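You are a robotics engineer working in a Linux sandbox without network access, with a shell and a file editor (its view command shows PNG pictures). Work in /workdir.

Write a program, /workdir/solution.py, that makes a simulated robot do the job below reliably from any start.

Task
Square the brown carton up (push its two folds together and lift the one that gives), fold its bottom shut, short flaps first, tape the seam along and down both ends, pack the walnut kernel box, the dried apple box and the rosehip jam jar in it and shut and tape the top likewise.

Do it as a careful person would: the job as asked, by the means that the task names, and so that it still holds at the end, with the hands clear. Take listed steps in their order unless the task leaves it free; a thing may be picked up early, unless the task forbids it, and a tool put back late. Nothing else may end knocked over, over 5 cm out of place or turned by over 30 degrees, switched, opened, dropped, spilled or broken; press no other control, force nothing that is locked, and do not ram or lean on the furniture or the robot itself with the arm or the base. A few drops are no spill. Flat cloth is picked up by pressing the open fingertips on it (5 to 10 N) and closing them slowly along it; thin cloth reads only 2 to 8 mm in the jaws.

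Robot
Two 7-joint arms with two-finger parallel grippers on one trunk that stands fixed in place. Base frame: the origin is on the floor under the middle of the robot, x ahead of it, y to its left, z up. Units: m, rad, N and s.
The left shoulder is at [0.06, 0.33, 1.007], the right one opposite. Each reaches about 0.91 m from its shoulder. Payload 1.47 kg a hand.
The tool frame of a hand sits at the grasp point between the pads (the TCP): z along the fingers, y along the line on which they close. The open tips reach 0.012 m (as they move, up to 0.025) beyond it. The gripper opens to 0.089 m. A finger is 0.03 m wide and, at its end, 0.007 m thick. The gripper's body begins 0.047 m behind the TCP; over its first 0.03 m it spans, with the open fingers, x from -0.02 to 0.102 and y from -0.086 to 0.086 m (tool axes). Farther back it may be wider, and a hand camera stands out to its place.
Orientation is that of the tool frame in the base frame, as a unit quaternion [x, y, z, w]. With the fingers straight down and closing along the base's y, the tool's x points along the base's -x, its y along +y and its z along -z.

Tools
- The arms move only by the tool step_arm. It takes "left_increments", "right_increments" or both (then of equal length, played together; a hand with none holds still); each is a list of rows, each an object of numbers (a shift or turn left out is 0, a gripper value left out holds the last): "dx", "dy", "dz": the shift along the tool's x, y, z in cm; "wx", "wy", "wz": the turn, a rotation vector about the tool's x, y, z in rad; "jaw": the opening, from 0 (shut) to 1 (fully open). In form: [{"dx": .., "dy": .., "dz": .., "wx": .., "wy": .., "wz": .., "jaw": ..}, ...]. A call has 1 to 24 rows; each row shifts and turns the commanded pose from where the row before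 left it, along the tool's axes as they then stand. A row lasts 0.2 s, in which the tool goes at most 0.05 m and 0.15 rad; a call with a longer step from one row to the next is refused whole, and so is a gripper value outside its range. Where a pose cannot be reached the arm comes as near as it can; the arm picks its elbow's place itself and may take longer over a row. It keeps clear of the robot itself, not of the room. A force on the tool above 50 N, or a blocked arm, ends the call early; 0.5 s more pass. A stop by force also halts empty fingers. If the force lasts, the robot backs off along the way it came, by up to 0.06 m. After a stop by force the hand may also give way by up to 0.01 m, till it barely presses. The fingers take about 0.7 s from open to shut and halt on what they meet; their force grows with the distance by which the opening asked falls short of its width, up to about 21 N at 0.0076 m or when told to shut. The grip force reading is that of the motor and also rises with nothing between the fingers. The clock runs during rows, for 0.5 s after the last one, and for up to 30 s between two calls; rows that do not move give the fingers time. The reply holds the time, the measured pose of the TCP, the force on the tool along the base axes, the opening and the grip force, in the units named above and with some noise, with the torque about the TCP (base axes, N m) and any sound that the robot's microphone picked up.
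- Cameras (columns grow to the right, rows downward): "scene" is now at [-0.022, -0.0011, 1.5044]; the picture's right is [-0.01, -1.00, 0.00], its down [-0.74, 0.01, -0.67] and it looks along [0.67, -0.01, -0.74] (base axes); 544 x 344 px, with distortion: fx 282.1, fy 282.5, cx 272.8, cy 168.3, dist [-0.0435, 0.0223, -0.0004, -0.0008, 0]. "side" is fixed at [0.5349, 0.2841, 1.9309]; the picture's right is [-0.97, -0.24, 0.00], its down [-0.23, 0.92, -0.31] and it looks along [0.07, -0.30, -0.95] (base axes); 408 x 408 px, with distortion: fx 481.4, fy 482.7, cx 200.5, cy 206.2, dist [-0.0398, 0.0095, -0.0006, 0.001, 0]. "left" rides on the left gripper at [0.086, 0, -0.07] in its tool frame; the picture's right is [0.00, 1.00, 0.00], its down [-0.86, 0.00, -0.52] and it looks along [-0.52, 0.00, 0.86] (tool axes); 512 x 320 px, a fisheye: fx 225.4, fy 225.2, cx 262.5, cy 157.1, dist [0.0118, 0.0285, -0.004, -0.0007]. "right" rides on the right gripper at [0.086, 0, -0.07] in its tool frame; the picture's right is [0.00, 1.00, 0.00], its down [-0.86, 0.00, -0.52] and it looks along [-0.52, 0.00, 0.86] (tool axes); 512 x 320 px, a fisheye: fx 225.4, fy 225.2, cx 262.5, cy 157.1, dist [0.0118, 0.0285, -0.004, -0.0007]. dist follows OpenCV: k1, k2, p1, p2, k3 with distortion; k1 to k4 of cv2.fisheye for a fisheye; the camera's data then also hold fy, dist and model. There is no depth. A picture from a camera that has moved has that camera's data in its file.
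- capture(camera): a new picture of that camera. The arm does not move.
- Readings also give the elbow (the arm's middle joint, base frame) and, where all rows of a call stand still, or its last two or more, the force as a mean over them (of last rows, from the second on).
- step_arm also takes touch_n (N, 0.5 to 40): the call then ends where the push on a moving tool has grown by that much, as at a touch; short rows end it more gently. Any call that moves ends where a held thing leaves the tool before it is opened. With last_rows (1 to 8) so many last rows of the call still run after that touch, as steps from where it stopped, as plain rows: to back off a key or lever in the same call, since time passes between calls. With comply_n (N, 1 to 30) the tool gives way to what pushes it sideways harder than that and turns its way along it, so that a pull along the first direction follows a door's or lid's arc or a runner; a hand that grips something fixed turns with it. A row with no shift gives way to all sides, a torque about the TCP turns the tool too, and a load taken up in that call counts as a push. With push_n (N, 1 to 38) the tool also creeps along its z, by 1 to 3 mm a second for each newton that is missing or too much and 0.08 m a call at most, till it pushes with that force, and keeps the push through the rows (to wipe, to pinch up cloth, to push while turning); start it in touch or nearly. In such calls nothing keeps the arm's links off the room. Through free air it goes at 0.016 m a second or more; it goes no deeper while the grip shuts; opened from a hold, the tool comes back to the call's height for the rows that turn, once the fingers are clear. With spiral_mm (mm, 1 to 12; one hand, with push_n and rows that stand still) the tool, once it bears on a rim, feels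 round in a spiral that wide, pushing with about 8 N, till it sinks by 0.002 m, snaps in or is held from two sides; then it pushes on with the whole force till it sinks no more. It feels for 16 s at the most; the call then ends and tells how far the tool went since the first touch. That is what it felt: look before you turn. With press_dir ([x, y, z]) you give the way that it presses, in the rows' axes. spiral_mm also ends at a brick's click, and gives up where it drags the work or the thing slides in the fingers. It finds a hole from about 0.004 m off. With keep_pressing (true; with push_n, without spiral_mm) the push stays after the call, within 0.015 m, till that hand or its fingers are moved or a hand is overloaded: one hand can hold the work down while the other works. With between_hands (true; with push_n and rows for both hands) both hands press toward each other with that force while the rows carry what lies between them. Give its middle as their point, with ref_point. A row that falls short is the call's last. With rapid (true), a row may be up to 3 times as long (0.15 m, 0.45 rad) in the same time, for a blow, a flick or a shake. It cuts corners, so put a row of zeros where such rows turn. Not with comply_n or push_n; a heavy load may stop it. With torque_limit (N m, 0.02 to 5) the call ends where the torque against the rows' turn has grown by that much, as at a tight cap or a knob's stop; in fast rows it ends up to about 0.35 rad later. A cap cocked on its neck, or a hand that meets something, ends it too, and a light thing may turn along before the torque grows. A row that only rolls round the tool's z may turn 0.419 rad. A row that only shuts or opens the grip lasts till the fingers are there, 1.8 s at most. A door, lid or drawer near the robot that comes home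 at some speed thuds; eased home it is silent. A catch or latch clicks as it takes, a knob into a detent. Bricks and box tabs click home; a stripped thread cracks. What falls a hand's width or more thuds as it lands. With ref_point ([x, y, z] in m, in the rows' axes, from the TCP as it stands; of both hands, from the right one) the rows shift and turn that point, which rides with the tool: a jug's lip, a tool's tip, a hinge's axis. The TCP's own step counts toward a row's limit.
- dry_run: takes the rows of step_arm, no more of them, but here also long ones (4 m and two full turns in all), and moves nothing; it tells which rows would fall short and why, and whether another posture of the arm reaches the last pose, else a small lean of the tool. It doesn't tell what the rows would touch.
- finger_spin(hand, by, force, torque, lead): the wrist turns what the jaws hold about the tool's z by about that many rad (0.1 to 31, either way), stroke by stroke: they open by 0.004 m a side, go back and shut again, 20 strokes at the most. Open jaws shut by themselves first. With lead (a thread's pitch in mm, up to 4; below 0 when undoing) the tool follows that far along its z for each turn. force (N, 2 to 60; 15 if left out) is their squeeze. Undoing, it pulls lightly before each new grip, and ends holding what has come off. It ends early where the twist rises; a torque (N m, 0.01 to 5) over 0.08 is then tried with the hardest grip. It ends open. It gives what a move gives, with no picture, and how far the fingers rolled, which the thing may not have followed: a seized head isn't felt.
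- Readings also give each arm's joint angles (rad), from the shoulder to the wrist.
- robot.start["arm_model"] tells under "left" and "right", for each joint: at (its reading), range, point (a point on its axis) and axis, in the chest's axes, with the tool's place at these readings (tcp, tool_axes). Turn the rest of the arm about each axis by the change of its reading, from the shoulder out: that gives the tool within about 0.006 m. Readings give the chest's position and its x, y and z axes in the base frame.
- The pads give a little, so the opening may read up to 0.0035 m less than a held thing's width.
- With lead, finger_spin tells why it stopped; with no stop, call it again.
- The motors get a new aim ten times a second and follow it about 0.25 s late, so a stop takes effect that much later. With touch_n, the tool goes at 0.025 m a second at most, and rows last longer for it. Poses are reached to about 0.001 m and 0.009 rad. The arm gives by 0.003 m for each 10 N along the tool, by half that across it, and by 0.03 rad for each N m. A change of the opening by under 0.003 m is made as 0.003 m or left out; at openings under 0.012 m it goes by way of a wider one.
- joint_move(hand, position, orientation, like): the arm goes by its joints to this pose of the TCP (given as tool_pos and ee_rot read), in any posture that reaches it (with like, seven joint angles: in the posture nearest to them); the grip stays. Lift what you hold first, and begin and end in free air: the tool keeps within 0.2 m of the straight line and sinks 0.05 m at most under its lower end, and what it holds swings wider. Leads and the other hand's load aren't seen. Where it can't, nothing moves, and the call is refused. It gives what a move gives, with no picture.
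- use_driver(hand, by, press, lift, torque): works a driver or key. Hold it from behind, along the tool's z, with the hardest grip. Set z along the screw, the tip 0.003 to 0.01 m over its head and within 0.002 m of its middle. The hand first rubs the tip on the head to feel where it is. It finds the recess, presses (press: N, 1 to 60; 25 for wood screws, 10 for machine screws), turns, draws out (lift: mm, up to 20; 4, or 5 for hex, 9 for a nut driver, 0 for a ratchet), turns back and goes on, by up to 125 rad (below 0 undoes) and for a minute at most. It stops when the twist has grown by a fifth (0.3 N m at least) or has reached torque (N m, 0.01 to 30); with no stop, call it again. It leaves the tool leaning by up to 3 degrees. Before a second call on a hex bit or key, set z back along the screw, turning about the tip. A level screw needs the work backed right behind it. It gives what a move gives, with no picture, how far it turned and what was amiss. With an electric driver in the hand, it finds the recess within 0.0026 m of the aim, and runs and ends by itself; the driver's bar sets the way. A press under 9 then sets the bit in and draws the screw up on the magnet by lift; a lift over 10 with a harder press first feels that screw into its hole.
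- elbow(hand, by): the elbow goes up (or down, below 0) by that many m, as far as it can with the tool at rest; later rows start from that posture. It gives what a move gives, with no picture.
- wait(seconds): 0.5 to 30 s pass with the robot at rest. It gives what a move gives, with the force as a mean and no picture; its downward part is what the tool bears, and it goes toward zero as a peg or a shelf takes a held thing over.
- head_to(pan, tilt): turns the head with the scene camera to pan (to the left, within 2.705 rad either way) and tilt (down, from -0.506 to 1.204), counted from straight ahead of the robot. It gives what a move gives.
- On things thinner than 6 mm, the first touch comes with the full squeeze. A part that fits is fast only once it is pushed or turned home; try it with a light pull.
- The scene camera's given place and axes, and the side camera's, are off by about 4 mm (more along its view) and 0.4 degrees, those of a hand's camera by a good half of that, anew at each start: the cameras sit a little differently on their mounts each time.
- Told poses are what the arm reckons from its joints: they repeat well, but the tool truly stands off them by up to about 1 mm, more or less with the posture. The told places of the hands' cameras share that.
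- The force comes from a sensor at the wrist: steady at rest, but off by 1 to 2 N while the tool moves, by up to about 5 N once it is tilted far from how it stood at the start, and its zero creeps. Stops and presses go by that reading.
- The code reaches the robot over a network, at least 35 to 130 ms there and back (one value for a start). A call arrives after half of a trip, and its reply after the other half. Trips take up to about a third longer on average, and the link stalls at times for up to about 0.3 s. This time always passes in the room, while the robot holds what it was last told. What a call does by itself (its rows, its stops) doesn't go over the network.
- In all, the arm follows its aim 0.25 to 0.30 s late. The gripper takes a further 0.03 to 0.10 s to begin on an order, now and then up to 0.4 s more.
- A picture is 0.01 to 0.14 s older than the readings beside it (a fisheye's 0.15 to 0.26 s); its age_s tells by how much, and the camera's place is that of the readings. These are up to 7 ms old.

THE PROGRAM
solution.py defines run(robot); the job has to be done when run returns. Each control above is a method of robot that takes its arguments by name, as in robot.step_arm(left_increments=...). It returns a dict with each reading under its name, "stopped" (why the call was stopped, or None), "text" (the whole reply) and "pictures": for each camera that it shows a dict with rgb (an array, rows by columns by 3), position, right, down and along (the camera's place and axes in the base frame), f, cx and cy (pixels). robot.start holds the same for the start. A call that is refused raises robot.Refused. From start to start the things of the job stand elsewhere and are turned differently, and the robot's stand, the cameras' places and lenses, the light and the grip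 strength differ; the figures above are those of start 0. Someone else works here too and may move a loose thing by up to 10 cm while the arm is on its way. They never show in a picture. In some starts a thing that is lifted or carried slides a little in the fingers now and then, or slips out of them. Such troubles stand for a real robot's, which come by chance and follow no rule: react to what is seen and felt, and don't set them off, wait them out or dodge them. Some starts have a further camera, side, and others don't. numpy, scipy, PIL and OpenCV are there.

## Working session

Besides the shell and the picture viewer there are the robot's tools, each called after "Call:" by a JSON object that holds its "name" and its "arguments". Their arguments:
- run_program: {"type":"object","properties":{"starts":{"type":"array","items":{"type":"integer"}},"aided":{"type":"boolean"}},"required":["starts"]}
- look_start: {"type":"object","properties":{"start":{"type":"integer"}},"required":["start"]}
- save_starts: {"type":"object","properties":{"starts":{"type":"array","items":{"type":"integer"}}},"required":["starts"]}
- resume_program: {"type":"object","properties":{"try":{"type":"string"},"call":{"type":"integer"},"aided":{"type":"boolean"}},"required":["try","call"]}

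Start 0 reads:
time_s: 0.0
left_tool_pos: [0.4622, 0.6538, 1.0032]
left_ee_rot: [0.0, 1.0, 0.001, 0.001]
left_wrist_force: [0.0, 0.0, 0.0]
left_wrist_torque: [0.0, 0.0, 0.0]
left_width: 0.0887
left_grip_force: 0.1
left_joint angles: [-0.44, 0.138, -0.257, 1.773, 0.037, 1.232, 2.436]
left_elbow: [0.1371, 0.381, 1.29]
right_tool_pos: [0.416, -0.2014, 1.0923]
right_ee_rot: [-0.001, 1.0, 0.0, 0.001]
right_wrist_force: [0.0, 0.0, 0.0]
right_wrist_torque: [0.0, 0.0, 0.0]
right_width: 0.0887
right_grip_force: 0.1
right_joint angles: [1.602, -0.656, -0.881, 1.99, -0.49, 1.602, -2.323]
right_elbow: [0.1049, -0.4809, 1.26]
chest position: [-0.0001, 0.0001, 1.0071]
chest axes: [[1.0, -0.0002, 0.0], [0.0002, 1.0, 0.0], [0.0, 0.0, 1.0]]
head pan, tilt: [-0.014, 0.831]
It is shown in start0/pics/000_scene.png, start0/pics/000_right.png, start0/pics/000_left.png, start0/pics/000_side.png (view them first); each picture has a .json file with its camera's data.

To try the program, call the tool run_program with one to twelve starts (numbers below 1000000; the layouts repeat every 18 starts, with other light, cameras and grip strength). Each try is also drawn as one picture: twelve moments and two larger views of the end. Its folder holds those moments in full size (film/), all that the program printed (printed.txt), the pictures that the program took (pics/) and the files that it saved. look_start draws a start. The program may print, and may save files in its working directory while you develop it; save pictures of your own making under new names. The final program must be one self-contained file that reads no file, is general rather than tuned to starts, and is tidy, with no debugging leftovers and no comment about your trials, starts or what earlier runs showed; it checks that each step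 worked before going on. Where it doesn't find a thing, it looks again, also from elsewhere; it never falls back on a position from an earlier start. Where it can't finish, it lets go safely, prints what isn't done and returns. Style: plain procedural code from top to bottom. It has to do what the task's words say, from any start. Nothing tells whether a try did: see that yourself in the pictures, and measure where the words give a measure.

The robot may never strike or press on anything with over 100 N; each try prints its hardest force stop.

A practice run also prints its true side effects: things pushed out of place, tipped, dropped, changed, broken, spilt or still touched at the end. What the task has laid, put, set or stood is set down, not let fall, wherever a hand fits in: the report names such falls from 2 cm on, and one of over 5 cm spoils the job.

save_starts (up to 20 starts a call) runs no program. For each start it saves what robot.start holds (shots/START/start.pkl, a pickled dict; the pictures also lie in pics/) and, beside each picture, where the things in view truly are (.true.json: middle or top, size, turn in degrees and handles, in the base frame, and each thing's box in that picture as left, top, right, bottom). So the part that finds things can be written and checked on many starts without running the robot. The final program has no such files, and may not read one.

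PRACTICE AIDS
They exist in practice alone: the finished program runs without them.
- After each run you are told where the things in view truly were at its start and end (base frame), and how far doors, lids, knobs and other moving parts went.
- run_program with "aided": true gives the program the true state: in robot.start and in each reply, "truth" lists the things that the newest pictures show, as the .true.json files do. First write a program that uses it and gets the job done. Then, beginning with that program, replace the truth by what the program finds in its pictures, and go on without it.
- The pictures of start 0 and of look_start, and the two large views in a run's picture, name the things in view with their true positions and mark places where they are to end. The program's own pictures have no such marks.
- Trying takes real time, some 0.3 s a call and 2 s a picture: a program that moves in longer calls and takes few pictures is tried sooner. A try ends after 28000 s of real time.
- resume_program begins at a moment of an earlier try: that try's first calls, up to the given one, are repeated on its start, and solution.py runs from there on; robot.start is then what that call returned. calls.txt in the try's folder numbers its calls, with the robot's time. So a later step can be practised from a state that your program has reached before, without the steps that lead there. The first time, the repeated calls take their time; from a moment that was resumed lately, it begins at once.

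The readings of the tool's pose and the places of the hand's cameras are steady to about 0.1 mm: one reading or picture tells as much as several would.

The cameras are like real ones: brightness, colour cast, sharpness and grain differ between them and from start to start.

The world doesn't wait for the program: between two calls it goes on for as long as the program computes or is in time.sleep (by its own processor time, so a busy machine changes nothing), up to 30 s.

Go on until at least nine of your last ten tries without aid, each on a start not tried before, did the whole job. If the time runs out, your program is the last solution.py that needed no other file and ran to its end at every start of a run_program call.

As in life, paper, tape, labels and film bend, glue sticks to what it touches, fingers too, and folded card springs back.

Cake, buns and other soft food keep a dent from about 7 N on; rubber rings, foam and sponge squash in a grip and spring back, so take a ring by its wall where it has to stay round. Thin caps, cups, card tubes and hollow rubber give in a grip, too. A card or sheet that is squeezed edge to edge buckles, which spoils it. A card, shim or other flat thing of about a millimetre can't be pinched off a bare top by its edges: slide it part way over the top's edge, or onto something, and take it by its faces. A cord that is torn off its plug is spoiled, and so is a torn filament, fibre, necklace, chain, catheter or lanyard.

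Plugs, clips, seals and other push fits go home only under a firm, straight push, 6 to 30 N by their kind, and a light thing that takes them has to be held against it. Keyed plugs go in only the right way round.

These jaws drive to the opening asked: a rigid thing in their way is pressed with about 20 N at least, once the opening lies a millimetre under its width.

```bash
cd /workdir; ls -laR . | head -50; cat start0/pics/*.json; nproc; free -g; python3 --version
```

```text
.:
total 16
drwxr-xr-x  4 agent agent 4096 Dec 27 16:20 .
drwxr-xr-x 22 root  root  4096 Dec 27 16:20 ..
drwxr-xr-x  2 agent agent 4096 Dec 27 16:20 pics
drwxr-xr-x  3 agent agent 4096 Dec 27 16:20 start0

./pics:
total 8
drwxr-xr-x 2 agent agent 4096 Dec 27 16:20 .
drwxr-xr-x 4 agent agent 4096 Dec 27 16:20 ..

./start0:
total 12
drwxr-xr-x 3 agent agent 4096 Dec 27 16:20 .
drwxr-xr-x 4 agent agent 4096 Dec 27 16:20 ..
drwxr-xr-x 2 agent agent 4096 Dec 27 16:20 pics

./start0/pics:
total 952
drwxr-xr-x 2 agent agent   4096 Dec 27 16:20 .
drwxr-xr-x 3 agent agent   4096 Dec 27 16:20 ..
-rw-r--r-- 1 agent agent    271 Jan  1  1970 000_left.json
-rw-r--r-- 1 agent agent 219045 Jan  1  1970 000_left.png
-rw-r--r-- 1 agent agent    270 Jan  1  1970 000_right.json
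-rw-r--r-- 1 agent agent 206864 Jan  1  1970 000_right.png
-rw-r--r-- 1 agent agent    279 Jan  1  1970 000_scene.json
-rw-r--r-- 1 agent agent 250728 Jan  1  1970 000_scene.png
-rw-r--r-- 1 agent agent    275 Jan  1  1970 000_side.json
-rw-r--r-- 1 agent agent 265727 Jan  1  1970 000_side.png
{"position": [0.3761, 0.6534, 1.0733], "right": [0.0019, 1.0, 0.0018], "down": [0.8551, -0.0026, 0.5185], "along": [0.5185, 0.0005, -0.8551], "f": 225.4, "cx": 262.5, "cy": 157.1, "fy": 225.2, "dist": [0.0118, 0.0285, -0.004, -0.0007], "model": "fisheye", "age_s": 0.248}{"position": [0.3304, -0.2016, 1.163], "right": [0.0006, 1.0, 0.0015], "down": [0.8549, -0.0013, 0.5189], "along": [0.5189, 0.001, -0.8549], "f": 225.4, "cx": 262.5, "cy": 157.1, "fy": 225.2, "dist": [0.0118, 0.0285, -0.004, -0.0007], "model": "fisheye", "age_s": 0.241}{"position": [-0.022, -0.0011, 1.5044], "right": [-0.0139, -0.9999, 0.0], "down": [-0.7386, 0.0103, -0.6741], "along": [0.674, -0.0094, -0.7387], "f": 282.1, "cx": 272.8, "cy": 168.3, "fy": 282.5, "dist": [-0.0435, 0.0223, -0.0004, -0.0008, 0], "model": "radial", "age_s": 0.025}{"position": [0.5349, 0.2841, 1.9309], "right": [-0.9713, -0.238, 0.0], "down": [-0.226, 0.9225, -0.3131], "along": [0.0745, -0.3041, -0.9497], "f": 481.4, "cx": 200.5, "cy": 206.2, "fy": 482.7, "dist": [-0.0398, 0.0095, -0.0006, 0.001, 0], "model": "radial", "age_s": 0.063}2
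               total        used        free      shared  buff/cache   available
Mem:               3           0           3           0           0           3
Swap:              0           0           0
Python 3.13.15
```

View /workdir/start0/pics/000_scene.png

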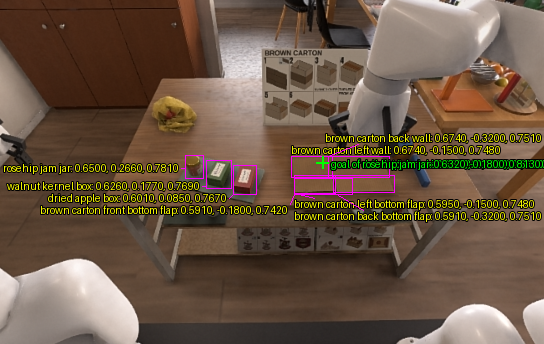

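View /workdir/start0/pics/000_side.png

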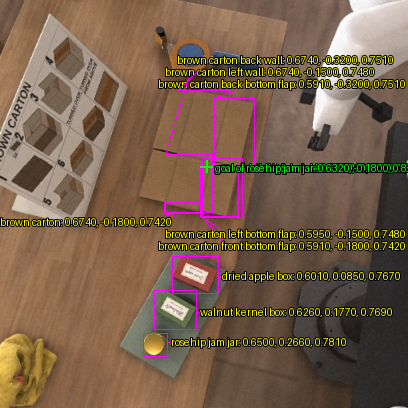

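View /workdir/start0/pics/000_left.png

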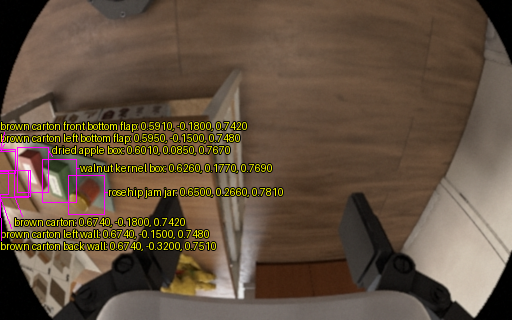

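View /workdir/start0/pics/000_right.png

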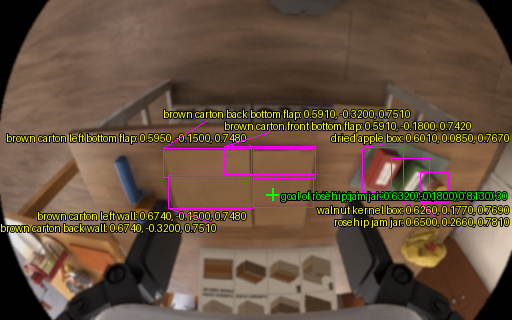

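Call:
{"name": "save_starts", "arguments": {"starts": [0,1,2,3,4,5,6,7,8,9,10,11,12,13,14,15,16,17]}}

```text
shots/0: start.pkl, pics/000_scene.true.json, pics/000_right.true.json, pics/000_left.true.json, pics/000_side.true.json
shots/1: start.pkl, pics/000_scene.true.json, pics/000_right.true.json, pics/000_left.true.json, pics/000_side.true.json
shots/2: start.pkl, pics/000_scene.true.json, pics/000_right.true.json, pics/000_left.true.json, pics/000_side.true.json
shots/3: start.pkl, pics/000_scene.true.json, pics/000_right.true.json, pics/000_left.true.json, pics/000_side.true.json
shots/4: start.pkl, pics/000_scene.true.json, pics/000_right.true.json, pics/000_left.true.json, pics/000_side.true.json
shots/5: start.pkl, pics/000_scene.true.json, pics/000_right.true.json, pics/000_left.true.json, pics/000_side.true.json
shots/6: start.pkl, pics/000_scene.true.json, pics/000_right.true.json, pics/000_left.true.json, pics/000_side.true.json
shots/7: start.pkl, pics/000_scene.true.json, pics/000_right.true.json, pics/000_left.true.json, pics/000_side.true.json
shots/8: start.pkl, pics/000_scene.true.json, pics/000_right.true.json, pics/000_left.true.json, pics/000_side.true.json
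shots/9: start.pkl, pics/000_scene.true.json, pics/000_right.true.json, pics/000_left.true.json, pics/000_side.true.json
shots/10: start.pkl, pics/000_scene.true.json, pics/000_right.true.json, pics/000_left.true.json, pics/000_side.true.json
shots/11: start.pkl, pics/000_scene.true.json, pics/000_right.true.json, pics/000_left.true.json, pics/000_side.true.json
shots/12: start.pkl, pics/000_scene.true.json, pics/000_right.true.json, pics/000_left.true.json, pics/000_side.true.json
shots/13: start.pkl, pics/000_scene.true.json, pics/000_right.true.json, pics/000_left.true.json, pics/000_side.true.json
shots/14: start.pkl, pics/000_scene.true.json, pics/000_right.true.json, pics/000_left.true.json, pics/000_side.true.json
shots/15: start.pkl, pics/000_scene.true.json, pics/000_right.true.json, pics/000_left.true.json, pics/000_side.true.json
shots/16: start.pkl, pics/000_scene.true.json, pics/000_right.true.json, pics/000_left.true.json, pics/000_side.true.json
shots/17: start.pkl, pics/000_scene.true.json, pics/000_right.true.json, pics/000_left.true.json, pics/000_side.true.json
```

```bash
cd /workdir; ls shots/0 shots/0/pics; for f in shots/0/pics/*.true.json; do echo $f; cat $f; echo; done; python3 -c "
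import pickle
s=pickle.load(open('shots/0/start.pkl','rb'))
for k,v in s.items():
    if k!='pictures': print(k, v)
for k,v in s['pictures'].items(): print(k,{a:(b if a!='rgb' else b.shape) for a,b in v.items()})
"; pip list 2>/dev/null
```

```text
shots/0:
pics
start.pkl

shots/0/pics:
000_left.json
000_left.png
000_left.true.json
000_right.json
000_right.png
000_right.true.json
000_scene.json
000_scene.png
000_scene.true.json
000_side.json
000_side.png
000_side.true.json
shots/0/pics/000_left.true.json
{"time_s": 0.0, "things": [{"name": "brown carton", "centre": [0.674, -0.18, 0.742], "size": [0.2, 0.096, 0.004], "yaw": -90.0, "tilt": 0, "foot_top_z": [0.74, 0.743], "box": [14, 170, 30, 196]}, {"name": "walnut kernel box", "centre": [0.626, 0.177, 0.769], "size": [0.085, 0.052, 0.04], "yaw": -15.0, "tilt": 0, "foot_top_z": [0.749, 0.789], "box": [42, 159, 76, 202]}, {"name": "brown carton inside", "top": [0.632, -0.18, 0.813], "size": [0.188, 0.128], "yaw": -90.0}, {"name": "dried apple box", "centre": [0.601, 0.085, 0.767], "size": [0.095, 0.055, 0.036], "yaw": -10.0, "tilt": 0, "foot_top_z": [0.749, 0.785], "box": [17, 147, 48, 192]}, {"name": "rosehip jam jar", "centre": [0.65, 0.266, 0.781], "size": [0.052, 0.052, 0.064], "yaw": -5.0, "tilt": 0, "foot_top_z": [0.749, 0.813], "box": [68, 175, 104, 214]}, {"name": "brown carton left bottom flap", "centre": [0.595, -0.15, 0.748], "handles": [[0.567, -0.172, 0.749]], "moves": "turns", "axis": [0.0, -1.0, 0.03], "pivot": [0.63, -0.15, 0.748], "now": 0.0, "shut_open": [90.0, 0.0], "box": [-6, 151, 15, 173]}, {"name": "brown carton front bottom flap", "centre": [0.591, -0.18, 0.742], "handles": [[0.563, -0.148, 0.742]], "moves": "turns", "axis": [0.0, 1.0, 0.0], "pivot": [0.626, -0.18, 0.742], "now": 0.0, "shut_open": [90.0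, 0.0], "box": [-6, 149, 15, 170]}, {"name": "brown carton back bottom flap", "centre": [0.591, -0.32, 0.751], "handles": [[0.563, -0.352, 0.751]], "moves": "turns", "axis": [0.0, -1.0, 0.0], "pivot": [0.626, -0.32, 0.751], "now": 0.0, "shut_open": [90.0, 0.0]}, {"name": "brown carton left wall", "centre": [0.674, -0.15, 0.748], "moves": "turns", "axis": [-1.0, 0.0, 0.0], "pivot": [0.674, -0.22, 0.749], "now": 2.0, "shut_open": [90.0, 0.0], "box": [-5, 170, 28, 197]}, {"name": "brown carton back wall", "centre": [0.674, -0.32, 0.751], "moves": "turns", "axis": [-1.0, 0.0, 0.0], "pivot": [0.674, -0.42, 0.749], "now": 178.0, "shut_open": [90.0, 0.0], "box": [-6, 171, 8, 194]}]}
shots/0/pics/000_right.true.json
{"time_s": 0.0, "things": [{"name": "brown carton", "centre": [0.674, -0.18, 0.742], "size": [0.2, 0.096, 0.004], "yaw": -90.0, "tilt": 0, "foot_top_z": [0.74, 0.743]}, {"name": "walnut kernel box", "centre": [0.626, 0.177, 0.769], "size": [0.085, 0.052, 0.04], "yaw": -15.0, "tilt": 0, "foot_top_z": [0.749, 0.789], "box": [391, 158, 429, 198]}, {"name": "brown carton inside", "top": [0.632, -0.18, 0.813], "size": [0.188, 0.128], "yaw": -90.0}, {"name": "dried apple box", "centre": [0.601, 0.085, 0.767], "size": [0.095, 0.055, 0.036], "yaw": -10.0, "tilt": 0, "foot_top_z": [0.749, 0.785], "box": [362, 147, 403, 192]}, {"name": "rosehip jam jar", "centre": [0.65, 0.266, 0.781], "size": [0.052, 0.052, 0.064], "yaw": -5.0, "tilt": 0, "foot_top_z": [0.749, 0.813], "box": [420, 172, 448, 202]}, {"name": "brown carton left bottom flap", "centre": [0.595, -0.15, 0.748], "handles": [[0.567, -0.172, 0.749]], "moves": "turns", "axis": [0.0, -1.0, 0.03], "pivot": [0.63, -0.15, 0.748], "now": 0.0, "shut_open": [90.0, 0.0], "box": [253, 148, 315, 178]}, {"name": "brown carton front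 bottom flap", "centre": [0.591, -0.18, 0.742], "handles": [[0.563, -0.148, 0.742]], "moves": "turns", "axis": [0.0, 1.0, 0.0], "pivot": [0.626, -0.18, 0.742], "now": 0.0, "shut_open": [90.0, 0.0], "box": [224, 146, 315, 174]}, {"name": "brown carton back bottom flap", "centre": [0.591, -0.32, 0.751], "handles": [[0.563, -0.352, 0.751]], "moves": "turns", "axis": [0.0, -1.0, 0.0], "pivot": [0.626, -0.32, 0.751], "now": 0.0, "shut_open": [90.0, 0.0], "box": [163, 148, 251, 177]}, {"name": "brown carton left wall", "centre": [0.674, -0.15, 0.748], "moves": "turns", "axis": [-1.0, 0.0, 0.0], "pivot": [0.674, -0.22, 0.749], "now": 2.0, "shut_open": [90.0, 0.0], "box": [253, 175, 313, 207]}, {"name": "brown carton back wall", "centre": [0.674, -0.32, 0.751], "moves": "turns", "axis": [-1.0, 0.0, 0.0], "pivot": [0.674, -0.42, 0.749], "now": 178.0, "shut_open": [90.0, 0.0], "box": [168, 175, 253, 208]}]}
shots/0/pics/000_scene.true.json
{"time_s": 0.0, "things": [{"name": "brown carton", "centre": [0.674, -0.18, 0.742], "size": [0.2, 0.096, 0.004], "yaw": -90.0, "tilt": 0, "foot_top_z": [0.74, 0.743]}, {"name": "walnut kernel box", "centre": [0.626, 0.177, 0.769], "size": [0.085, 0.052, 0.04], "yaw": -15.0, "tilt": 0, "foot_top_z": [0.749, 0.789], "box": [206, 160, 231, 188]}, {"name": "brown carton inside", "top": [0.632, -0.18, 0.813], "size": [0.188, 0.128], "yaw": -90.0}, {"name": "dried apple box", "centre": [0.601, 0.085, 0.767], "size": [0.095, 0.055, 0.036], "yaw": -10.0, "tilt": 0, "foot_top_z": [0.749, 0.785], "box": [233, 165, 256, 194]}, {"name": "rosehip jam jar", "centre": [0.65, 0.266, 0.781], "size": [0.052, 0.052, 0.064], "yaw": -5.0, "tilt": 0, "foot_top_z": [0.749, 0.813], "box": [185, 155, 203, 178]}, {"name": "brown carton left bottom flap", "centre": [0.595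, -0.15, 0.748], "handles": [[0.567, -0.172, 0.749]], "moves": "turns", "axis": [0.0, -1.0, 0.03], "pivot": [0.63, -0.15, 0.748], "now": 0.0, "shut_open": [90.0, 0.0], "box": [294, 175, 335, 193]}, {"name": "brown carton front bottom flap", "centre": [0.591, -0.18, 0.742], "handles": [[0.563, -0.148, 0.742]], "moves": "turns", "axis": [0.0, 1.0, 0.0], "pivot": [0.626, -0.18, 0.742], "now": 0.0, "shut_open": [90.0, 0.0], "box": [294, 178, 352, 194]}, {"name": "brown carton back bottom flap", "centre": [0.591, -0.32, 0.751], "handles": [[0.563, -0.352, 0.751]], "moves": "turns", "axis": [0.0, -1.0, 0.0], "pivot": [0.626, -0.32, 0.751], "now": 0.0, "shut_open": [90.0, 0.0], "box": [333, 175, 394, 192]}, {"name": "brown carton left wall", "centre": [0.674, -0.15, 0.748], "moves": "turns", "axis": [-1.0, 0.0, 0.0], "pivot": [0.674, -0.22, 0.749], "now": 2.0, "shut_open": [90.0, 0.0], "box": [291, 156, 332, 177]}, {"name": "brown carton back wall", "centre": [0.674, -0.32, 0.751], "moves": "turns", "axis": [-1.0, 0.0, 0.0], "pivot": [0.674, -0.42, 0.749], "now": 178.0, "shut_open": [90.0, 0.0], "box": [328, 156, 389, 177]}]}
shots/0/pics/000_side.true.json
{"time_s": 0.0, "things": [{"name": "brown carton", "centre": [0.674, -0.18, 0.742], "size": [0.2, 0.096, 0.004], "yaw": -90.0, "tilt": 0, "foot_top_z": [0.74, 0.743], "box": [164, 202, 201, 213]}, {"name": "walnut kernel box", "centre": [0.626, 0.177, 0.769], "size": [0.085, 0.052, 0.04], "yaw": -15.0, "tilt": 0, "foot_top_z": [0.749, 0.789], "box": [154, 290, 196, 329]}, {"name": "brown carton inside", "top": [0.632, -0.18, 0.813], "size": [0.188, 0.128], "yaw": -90.0}, {"name": "dried apple box", "centre": [0.601, 0.085, 0.767], "size": [0.095, 0.055, 0.036], "yaw": -10.0, "tilt": 0, "foot_top_z": [0.749, 0.785], "box": [172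, 256, 218, 293]}, {"name": "rosehip jam jar", "centre": [0.65, 0.266, 0.781], "size": [0.052, 0.052, 0.064], "yaw": -5.0, "tilt": 0, "foot_top_z": [0.749, 0.813], "box": [143, 333, 167, 356]}, {"name": "brown carton left bottom flap", "centre": [0.595, -0.15, 0.748], "handles": [[0.567, -0.172, 0.749]], "moves": "turns", "axis": [0.0, -1.0, 0.03], "pivot": [0.63, -0.15, 0.748], "now": 0.0, "shut_open": [90.0, 0.0], "box": [200, 163, 238, 216]}, {"name": "brown carton front bottom flap", "centre": [0.591, -0.18, 0.742], "handles": [[0.563, -0.148, 0.742]], "moves": "turns", "axis": [0.0, 1.0, 0.0], "pivot": [0.626, -0.18, 0.742], "now": 0.0, "shut_open": [90.0, 0.0], "box": [202, 158, 242, 217]}, {"name": "brown carton back bottom flap", "centre": [0.591, -0.32, 0.751], "handles": [[0.563, -0.352, 0.751]], "moves": "turns", "axis": [0.0, -1.0, 0.0], "pivot": [0.626, -0.32, 0.751], "now": 0.0, "shut_open": [90.0, 0.0], "box": [214, 98, 254, 167]}, {"name": "brown carton left wall", "centre": [0.674, -0.15, 0.748], "moves": "turns", "axis": [-1.0, 0.0, 0.0], "pivot": [0.674, -0.22, 0.749], "now": 2.0, "shut_open": [90.0, 0.0], "box": [165, 154, 212, 212]}, {"name": "brown carton back wall", "centre": [0.674, -0.32, 0.751], "moves": "turns", "axis": [-1.0, 0.0, 0.0], "pivot": [0.674, -0.42, 0.749], "now": 178.0, "shut_open": [90.0, 0.0], "box": [177, 90, 229, 163]}]}
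stopped None
text time_s: 0.0
left_tool_pos: [0.4622, 0.6538, 1.0032]
left_ee_rot: [0.0, 1.0, 0.001, 0.001]
left_wrist_force: [0.0, 0.0, 0.0]
left_wrist_torque: [0.0, 0.0, 0.0]
left_width: 0.0887
left_grip_force: 0.1
left_joint angles: [-0.44, 0.138, -0.257, 1.773, 0.037, 1.232, 2.436]
left_elbow: [0.1371, 0.381, 1.29]
right_tool_pos: [0.416, -0.2014, 1.0923]
right_ee_rot: [-0.001, 1.0, 0.0, 0.001]
right_wrist_force: [0.0, 0.0, 0.0]
right_wrist_torque: [0.0, 0.0, 0.0]
right_width: 0.0887
right_grip_force: 0.1
right_joint angles: [1.602, -0.656, -0.881, 1.99, -0.49, 1.602, -2.323]
right_elbow: [0.1049, -0.4809, 1.26]
chest position: [-0.0001, 0.0001, 1.0071]
chest axes: [[1.0, -0.0002, 0.0], [0.0002, 1.0, 0.0], [0.0, 0.0, 1.0]]
head pan, tilt: [-0.014, 0.831]
time_s 0.0
left_tool_pos [0.4622, 0.6538, 1.0032]
left_ee_rot [0.0, 1.0, 0.001, 0.001]
left_wrist_force [0.0, 0.0, 0.0]
left_wrist_torque [0.0, 0.0, 0.0]
left_width 0.0887
left_grip_force 0.1
left_joint angles [-0.44, 0.138, -0.257, 1.773, 0.037, 1.232, 2.436]
left_elbow [0.1371, 0.381, 1.29]
right_tool_pos [0.416, -0.2014, 1.0923]
right_ee_rot [-0.001, 1.0, 0.0, 0.001]
right_wrist_force [0.0, 0.0, 0.0]
right_wrist_torque [0.0, 0.0, 0.0]
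right_width 0.0887
right_grip_force 0.1
right_joint angles [1.602, -0.656, -0.881, 1.99, -0.49, 1.602, -2.323]
right_elbow [0.1049, -0.4809, 1.26]
chest position [-0.0001, 0.0001, 1.0071]
chest axes [[1.0, -0.0002, 0.0], [0.0002, 1.0, 0.0], [0.0, 0.0, 1.0]]
head pan, tilt [-0.014, 0.831]
arm_model {'left': {'at': [-0.4393, 0.1384, -0.25604, 1.77395, 0.03683, 1.23238, 2.43648], 'range': [[-3.05433, 3.05433], [-2.02458, 2.05949], [-3.05433, 3.05433], [-0.05236, 3.15905], [-3.05433, 3.05433], [-1.65806, 3.10669], [-3.05433, 3.05433]], 'point': [[0.06, 0.33, 0.0], [0.06, 0.33, 0.0], [0.0966, 0.3472, 0.2902], [0.1365, 0.3806, 0.2832], [0.4039, 0.6046, 0.2431], [0.4039, 0.6046, 0.2431], [0.4619, 0.654, 0.1462]], 'axis': [[0.0, 0.0, -1.0], [-0.4254, 0.905, 0.0], [-0.1249, -0.0587, -0.9904], [-0.6385, 0.7688, 0.035], [-0.7186, -0.6119, 0.3306], [-0.6483, 0.7614, 0.0001], [-0.0011, -0.0011, 1.0]], 'slides': [False, False, False, False, False, False, False], 'tcp': [0.4621, 0.6541, -0.0036], 'tool_axes': [[-1.0, -0.0002, -0.0011], [-0.0002, 1.0, 0.0011], [0.0011, 0.0011, -1.0]]}, 'right': {'at': [1.60274, -0.65642, -0.88069, 1.98933, -0.49079, 1.60239, -2.32303], 'range': [[-3.05433, 3.05433], [-2.02458, 2.05949], [-3.05433, 3.05433], [-0.05236, 3.15905], [-3.05433, 3.05433], [-1.65806, 3.10669], [-3.05433, 3.05433]], 'point': [[0.06, -0.33, 0.0], [0.06, -0.33, 0.0], [0.0657, -0.5087, 0.2321], [0.1053, -0.481, 0.2525], [0.3639, -0.2571, 0.3321], [0.3639, -0.2571, 0.3321], [0.4159, -0.2015, 0.2352]], 'axis': [[0.0, 0.0, 1.0], [-0.9995, -0.032, 0.0], [0.0195, -0.6099, 0.7922], [-0.6558, 0.5903, 0.4706], [0.6816, 0.731, 0.0329], [-0.7314, 0.682, -0.0005], [0.0012, 0.0006, -1.0]], 'slides': [False, False, False, False, False, False, False], 'tcp': [0.4161, -0.2014, 0.0854], 'tool_axes':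 [[-1.0, -0.0018, -0.0012], [-0.0018, 1.0, 0.0006], [0.0012, 0.0006, -1.0]]}}
scene {'position': array([-2.2000e-02, -1.1000e-03,  1.5044e+00]), 'right': array([-0.0139, -0.9999,  0.    ]), 'down': array([-0.7386,  0.0103, -0.6741]), 'along': array([ 0.674 , -0.0094, -0.7387]), 'f': 282.1, 'cx': 272.8, 'cy': 168.3, 'fy': 282.5, 'dist': array([-0.0435,  0.0223, -0.0004, -0.0008,  0.    ]), 'model': 'radial', 'age_s': 0.025, 'rgb': (344, 544, 3)}
right {'position': array([ 0.3304, -0.2016,  1.163 ]), 'right': array([6.0e-04, 1.0e+00, 1.5e-03]), 'down': array([ 0.8549, -0.0013,  0.5189]), 'along': array([ 0.5189,  0.001 , -0.8549]), 'f': 225.4, 'cx': 262.5, 'cy': 157.1, 'fy': 225.2, 'dist': array([ 0.0118,  0.0285, -0.004 , -0.0007]), 'model': 'fisheye', 'age_s': 0.241, 'rgb': (320, 512, 3)}
left {'position': array([0.3761, 0.6534, 1.0733]), 'right': array([0.0019, 1.    , 0.0018]), 'down': array([ 0.8551, -0.0026,  0.5185]), 'along': array([ 5.185e-01,  5.000e-04, -8.551e-01]), 'f': 225.4, 'cx': 262.5, 'cy': 157.1, 'fy': 225.2, 'dist': array([ 0.0118,  0.0285, -0.004 , -0.0007]), 'model': 'fisheye', 'age_s': 0.248, 'rgb': (320, 512, 3)}
side {'position': array([0.5349, 0.2841, 1.9309]), 'right': array([-0.9713, -0.238 ,  0.    ]), 'down': array([-0.226 ,  0.9225, -0.3131]), 'along': array([ 0.0745, -0.3041, -0.9497]), 'f': 481.4, 'cx': 200.5, 'cy': 206.2, 'fy': 482.7, 'dist': array([-0.0398,  0.0095, -0.0006,  0.001 ,  0.    ]), 'model': 'radial', 'age_s': 0.063, 'rgb': (408, 408, 3)}
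```

```bash
cd /workdir; mkdir -p tmp; cat > tmp/mont.py <<'E'
import pickle,cv2,numpy as np,sys
def L(i): return pickle.load(open(f'shots/{i}/start.pkl','rb'))
ims=[]
for i in range(18):
    s=L(i)
    im=s['pictures']['scene']['rgb'].copy()
    cv2.putText(im,str(i),(5,25),0,1,(255,255,0),2)
    ims.append(im)
for k in range(2):
    m=np.vstack([np.hstack(ims[k*9+r*3:k*9+r*3+3]) for r in range(3)])
    cv2.imwrite(f'tmp/scenes{k}.png',m[...,::-1])
s=L(0)
cv2.imwrite('tmp/side0.png',cv2.resize(s['pictures']['side']['rgb'],None,fx=3,fy=3,interpolation=cv2.INTER_CUBIC)[...,::-1])
E
python3 tmp/mont.py; which gcc g++ cc; python3 -c "import mujoco" ; python3 -c "import torch"; python3 -c "import sklearn"; python3 -c "import cv2,scipy,numpy;print(cv2.__version__,scipy.__version__,numpy.__version__)"; python3 -c "import matplotlib"
```

```text
4.12.0 1.16.1 2.3.5which: no gcc in (/usr/local/sbin:/usr/local/bin:/usr/sbin:/usr/bin:/sbin:/bin)
which: no g++ in (/usr/local/sbin:/usr/local/bin:/usr/sbin:/usr/bin:/sbin:/bin)
which: no cc in (/usr/local/sbin:/usr/local/bin:/usr/sbin:/usr/bin:/sbin:/bin)
Traceback (most recent call last):
  File "<string>", line 1, in <module>
    import torch
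ModuleNotFoundError: No module named 'torch'
Traceback (most recent call last):
  File "<string>", line 1, in <module>
    import sklearn
ModuleNotFoundError: No module named 'sklearn'
Traceback (most recent call last):
  File "<string>", line 1, in <module>
    import matplotlib
ModuleNotFoundError: No module named 'matplotlib'
```

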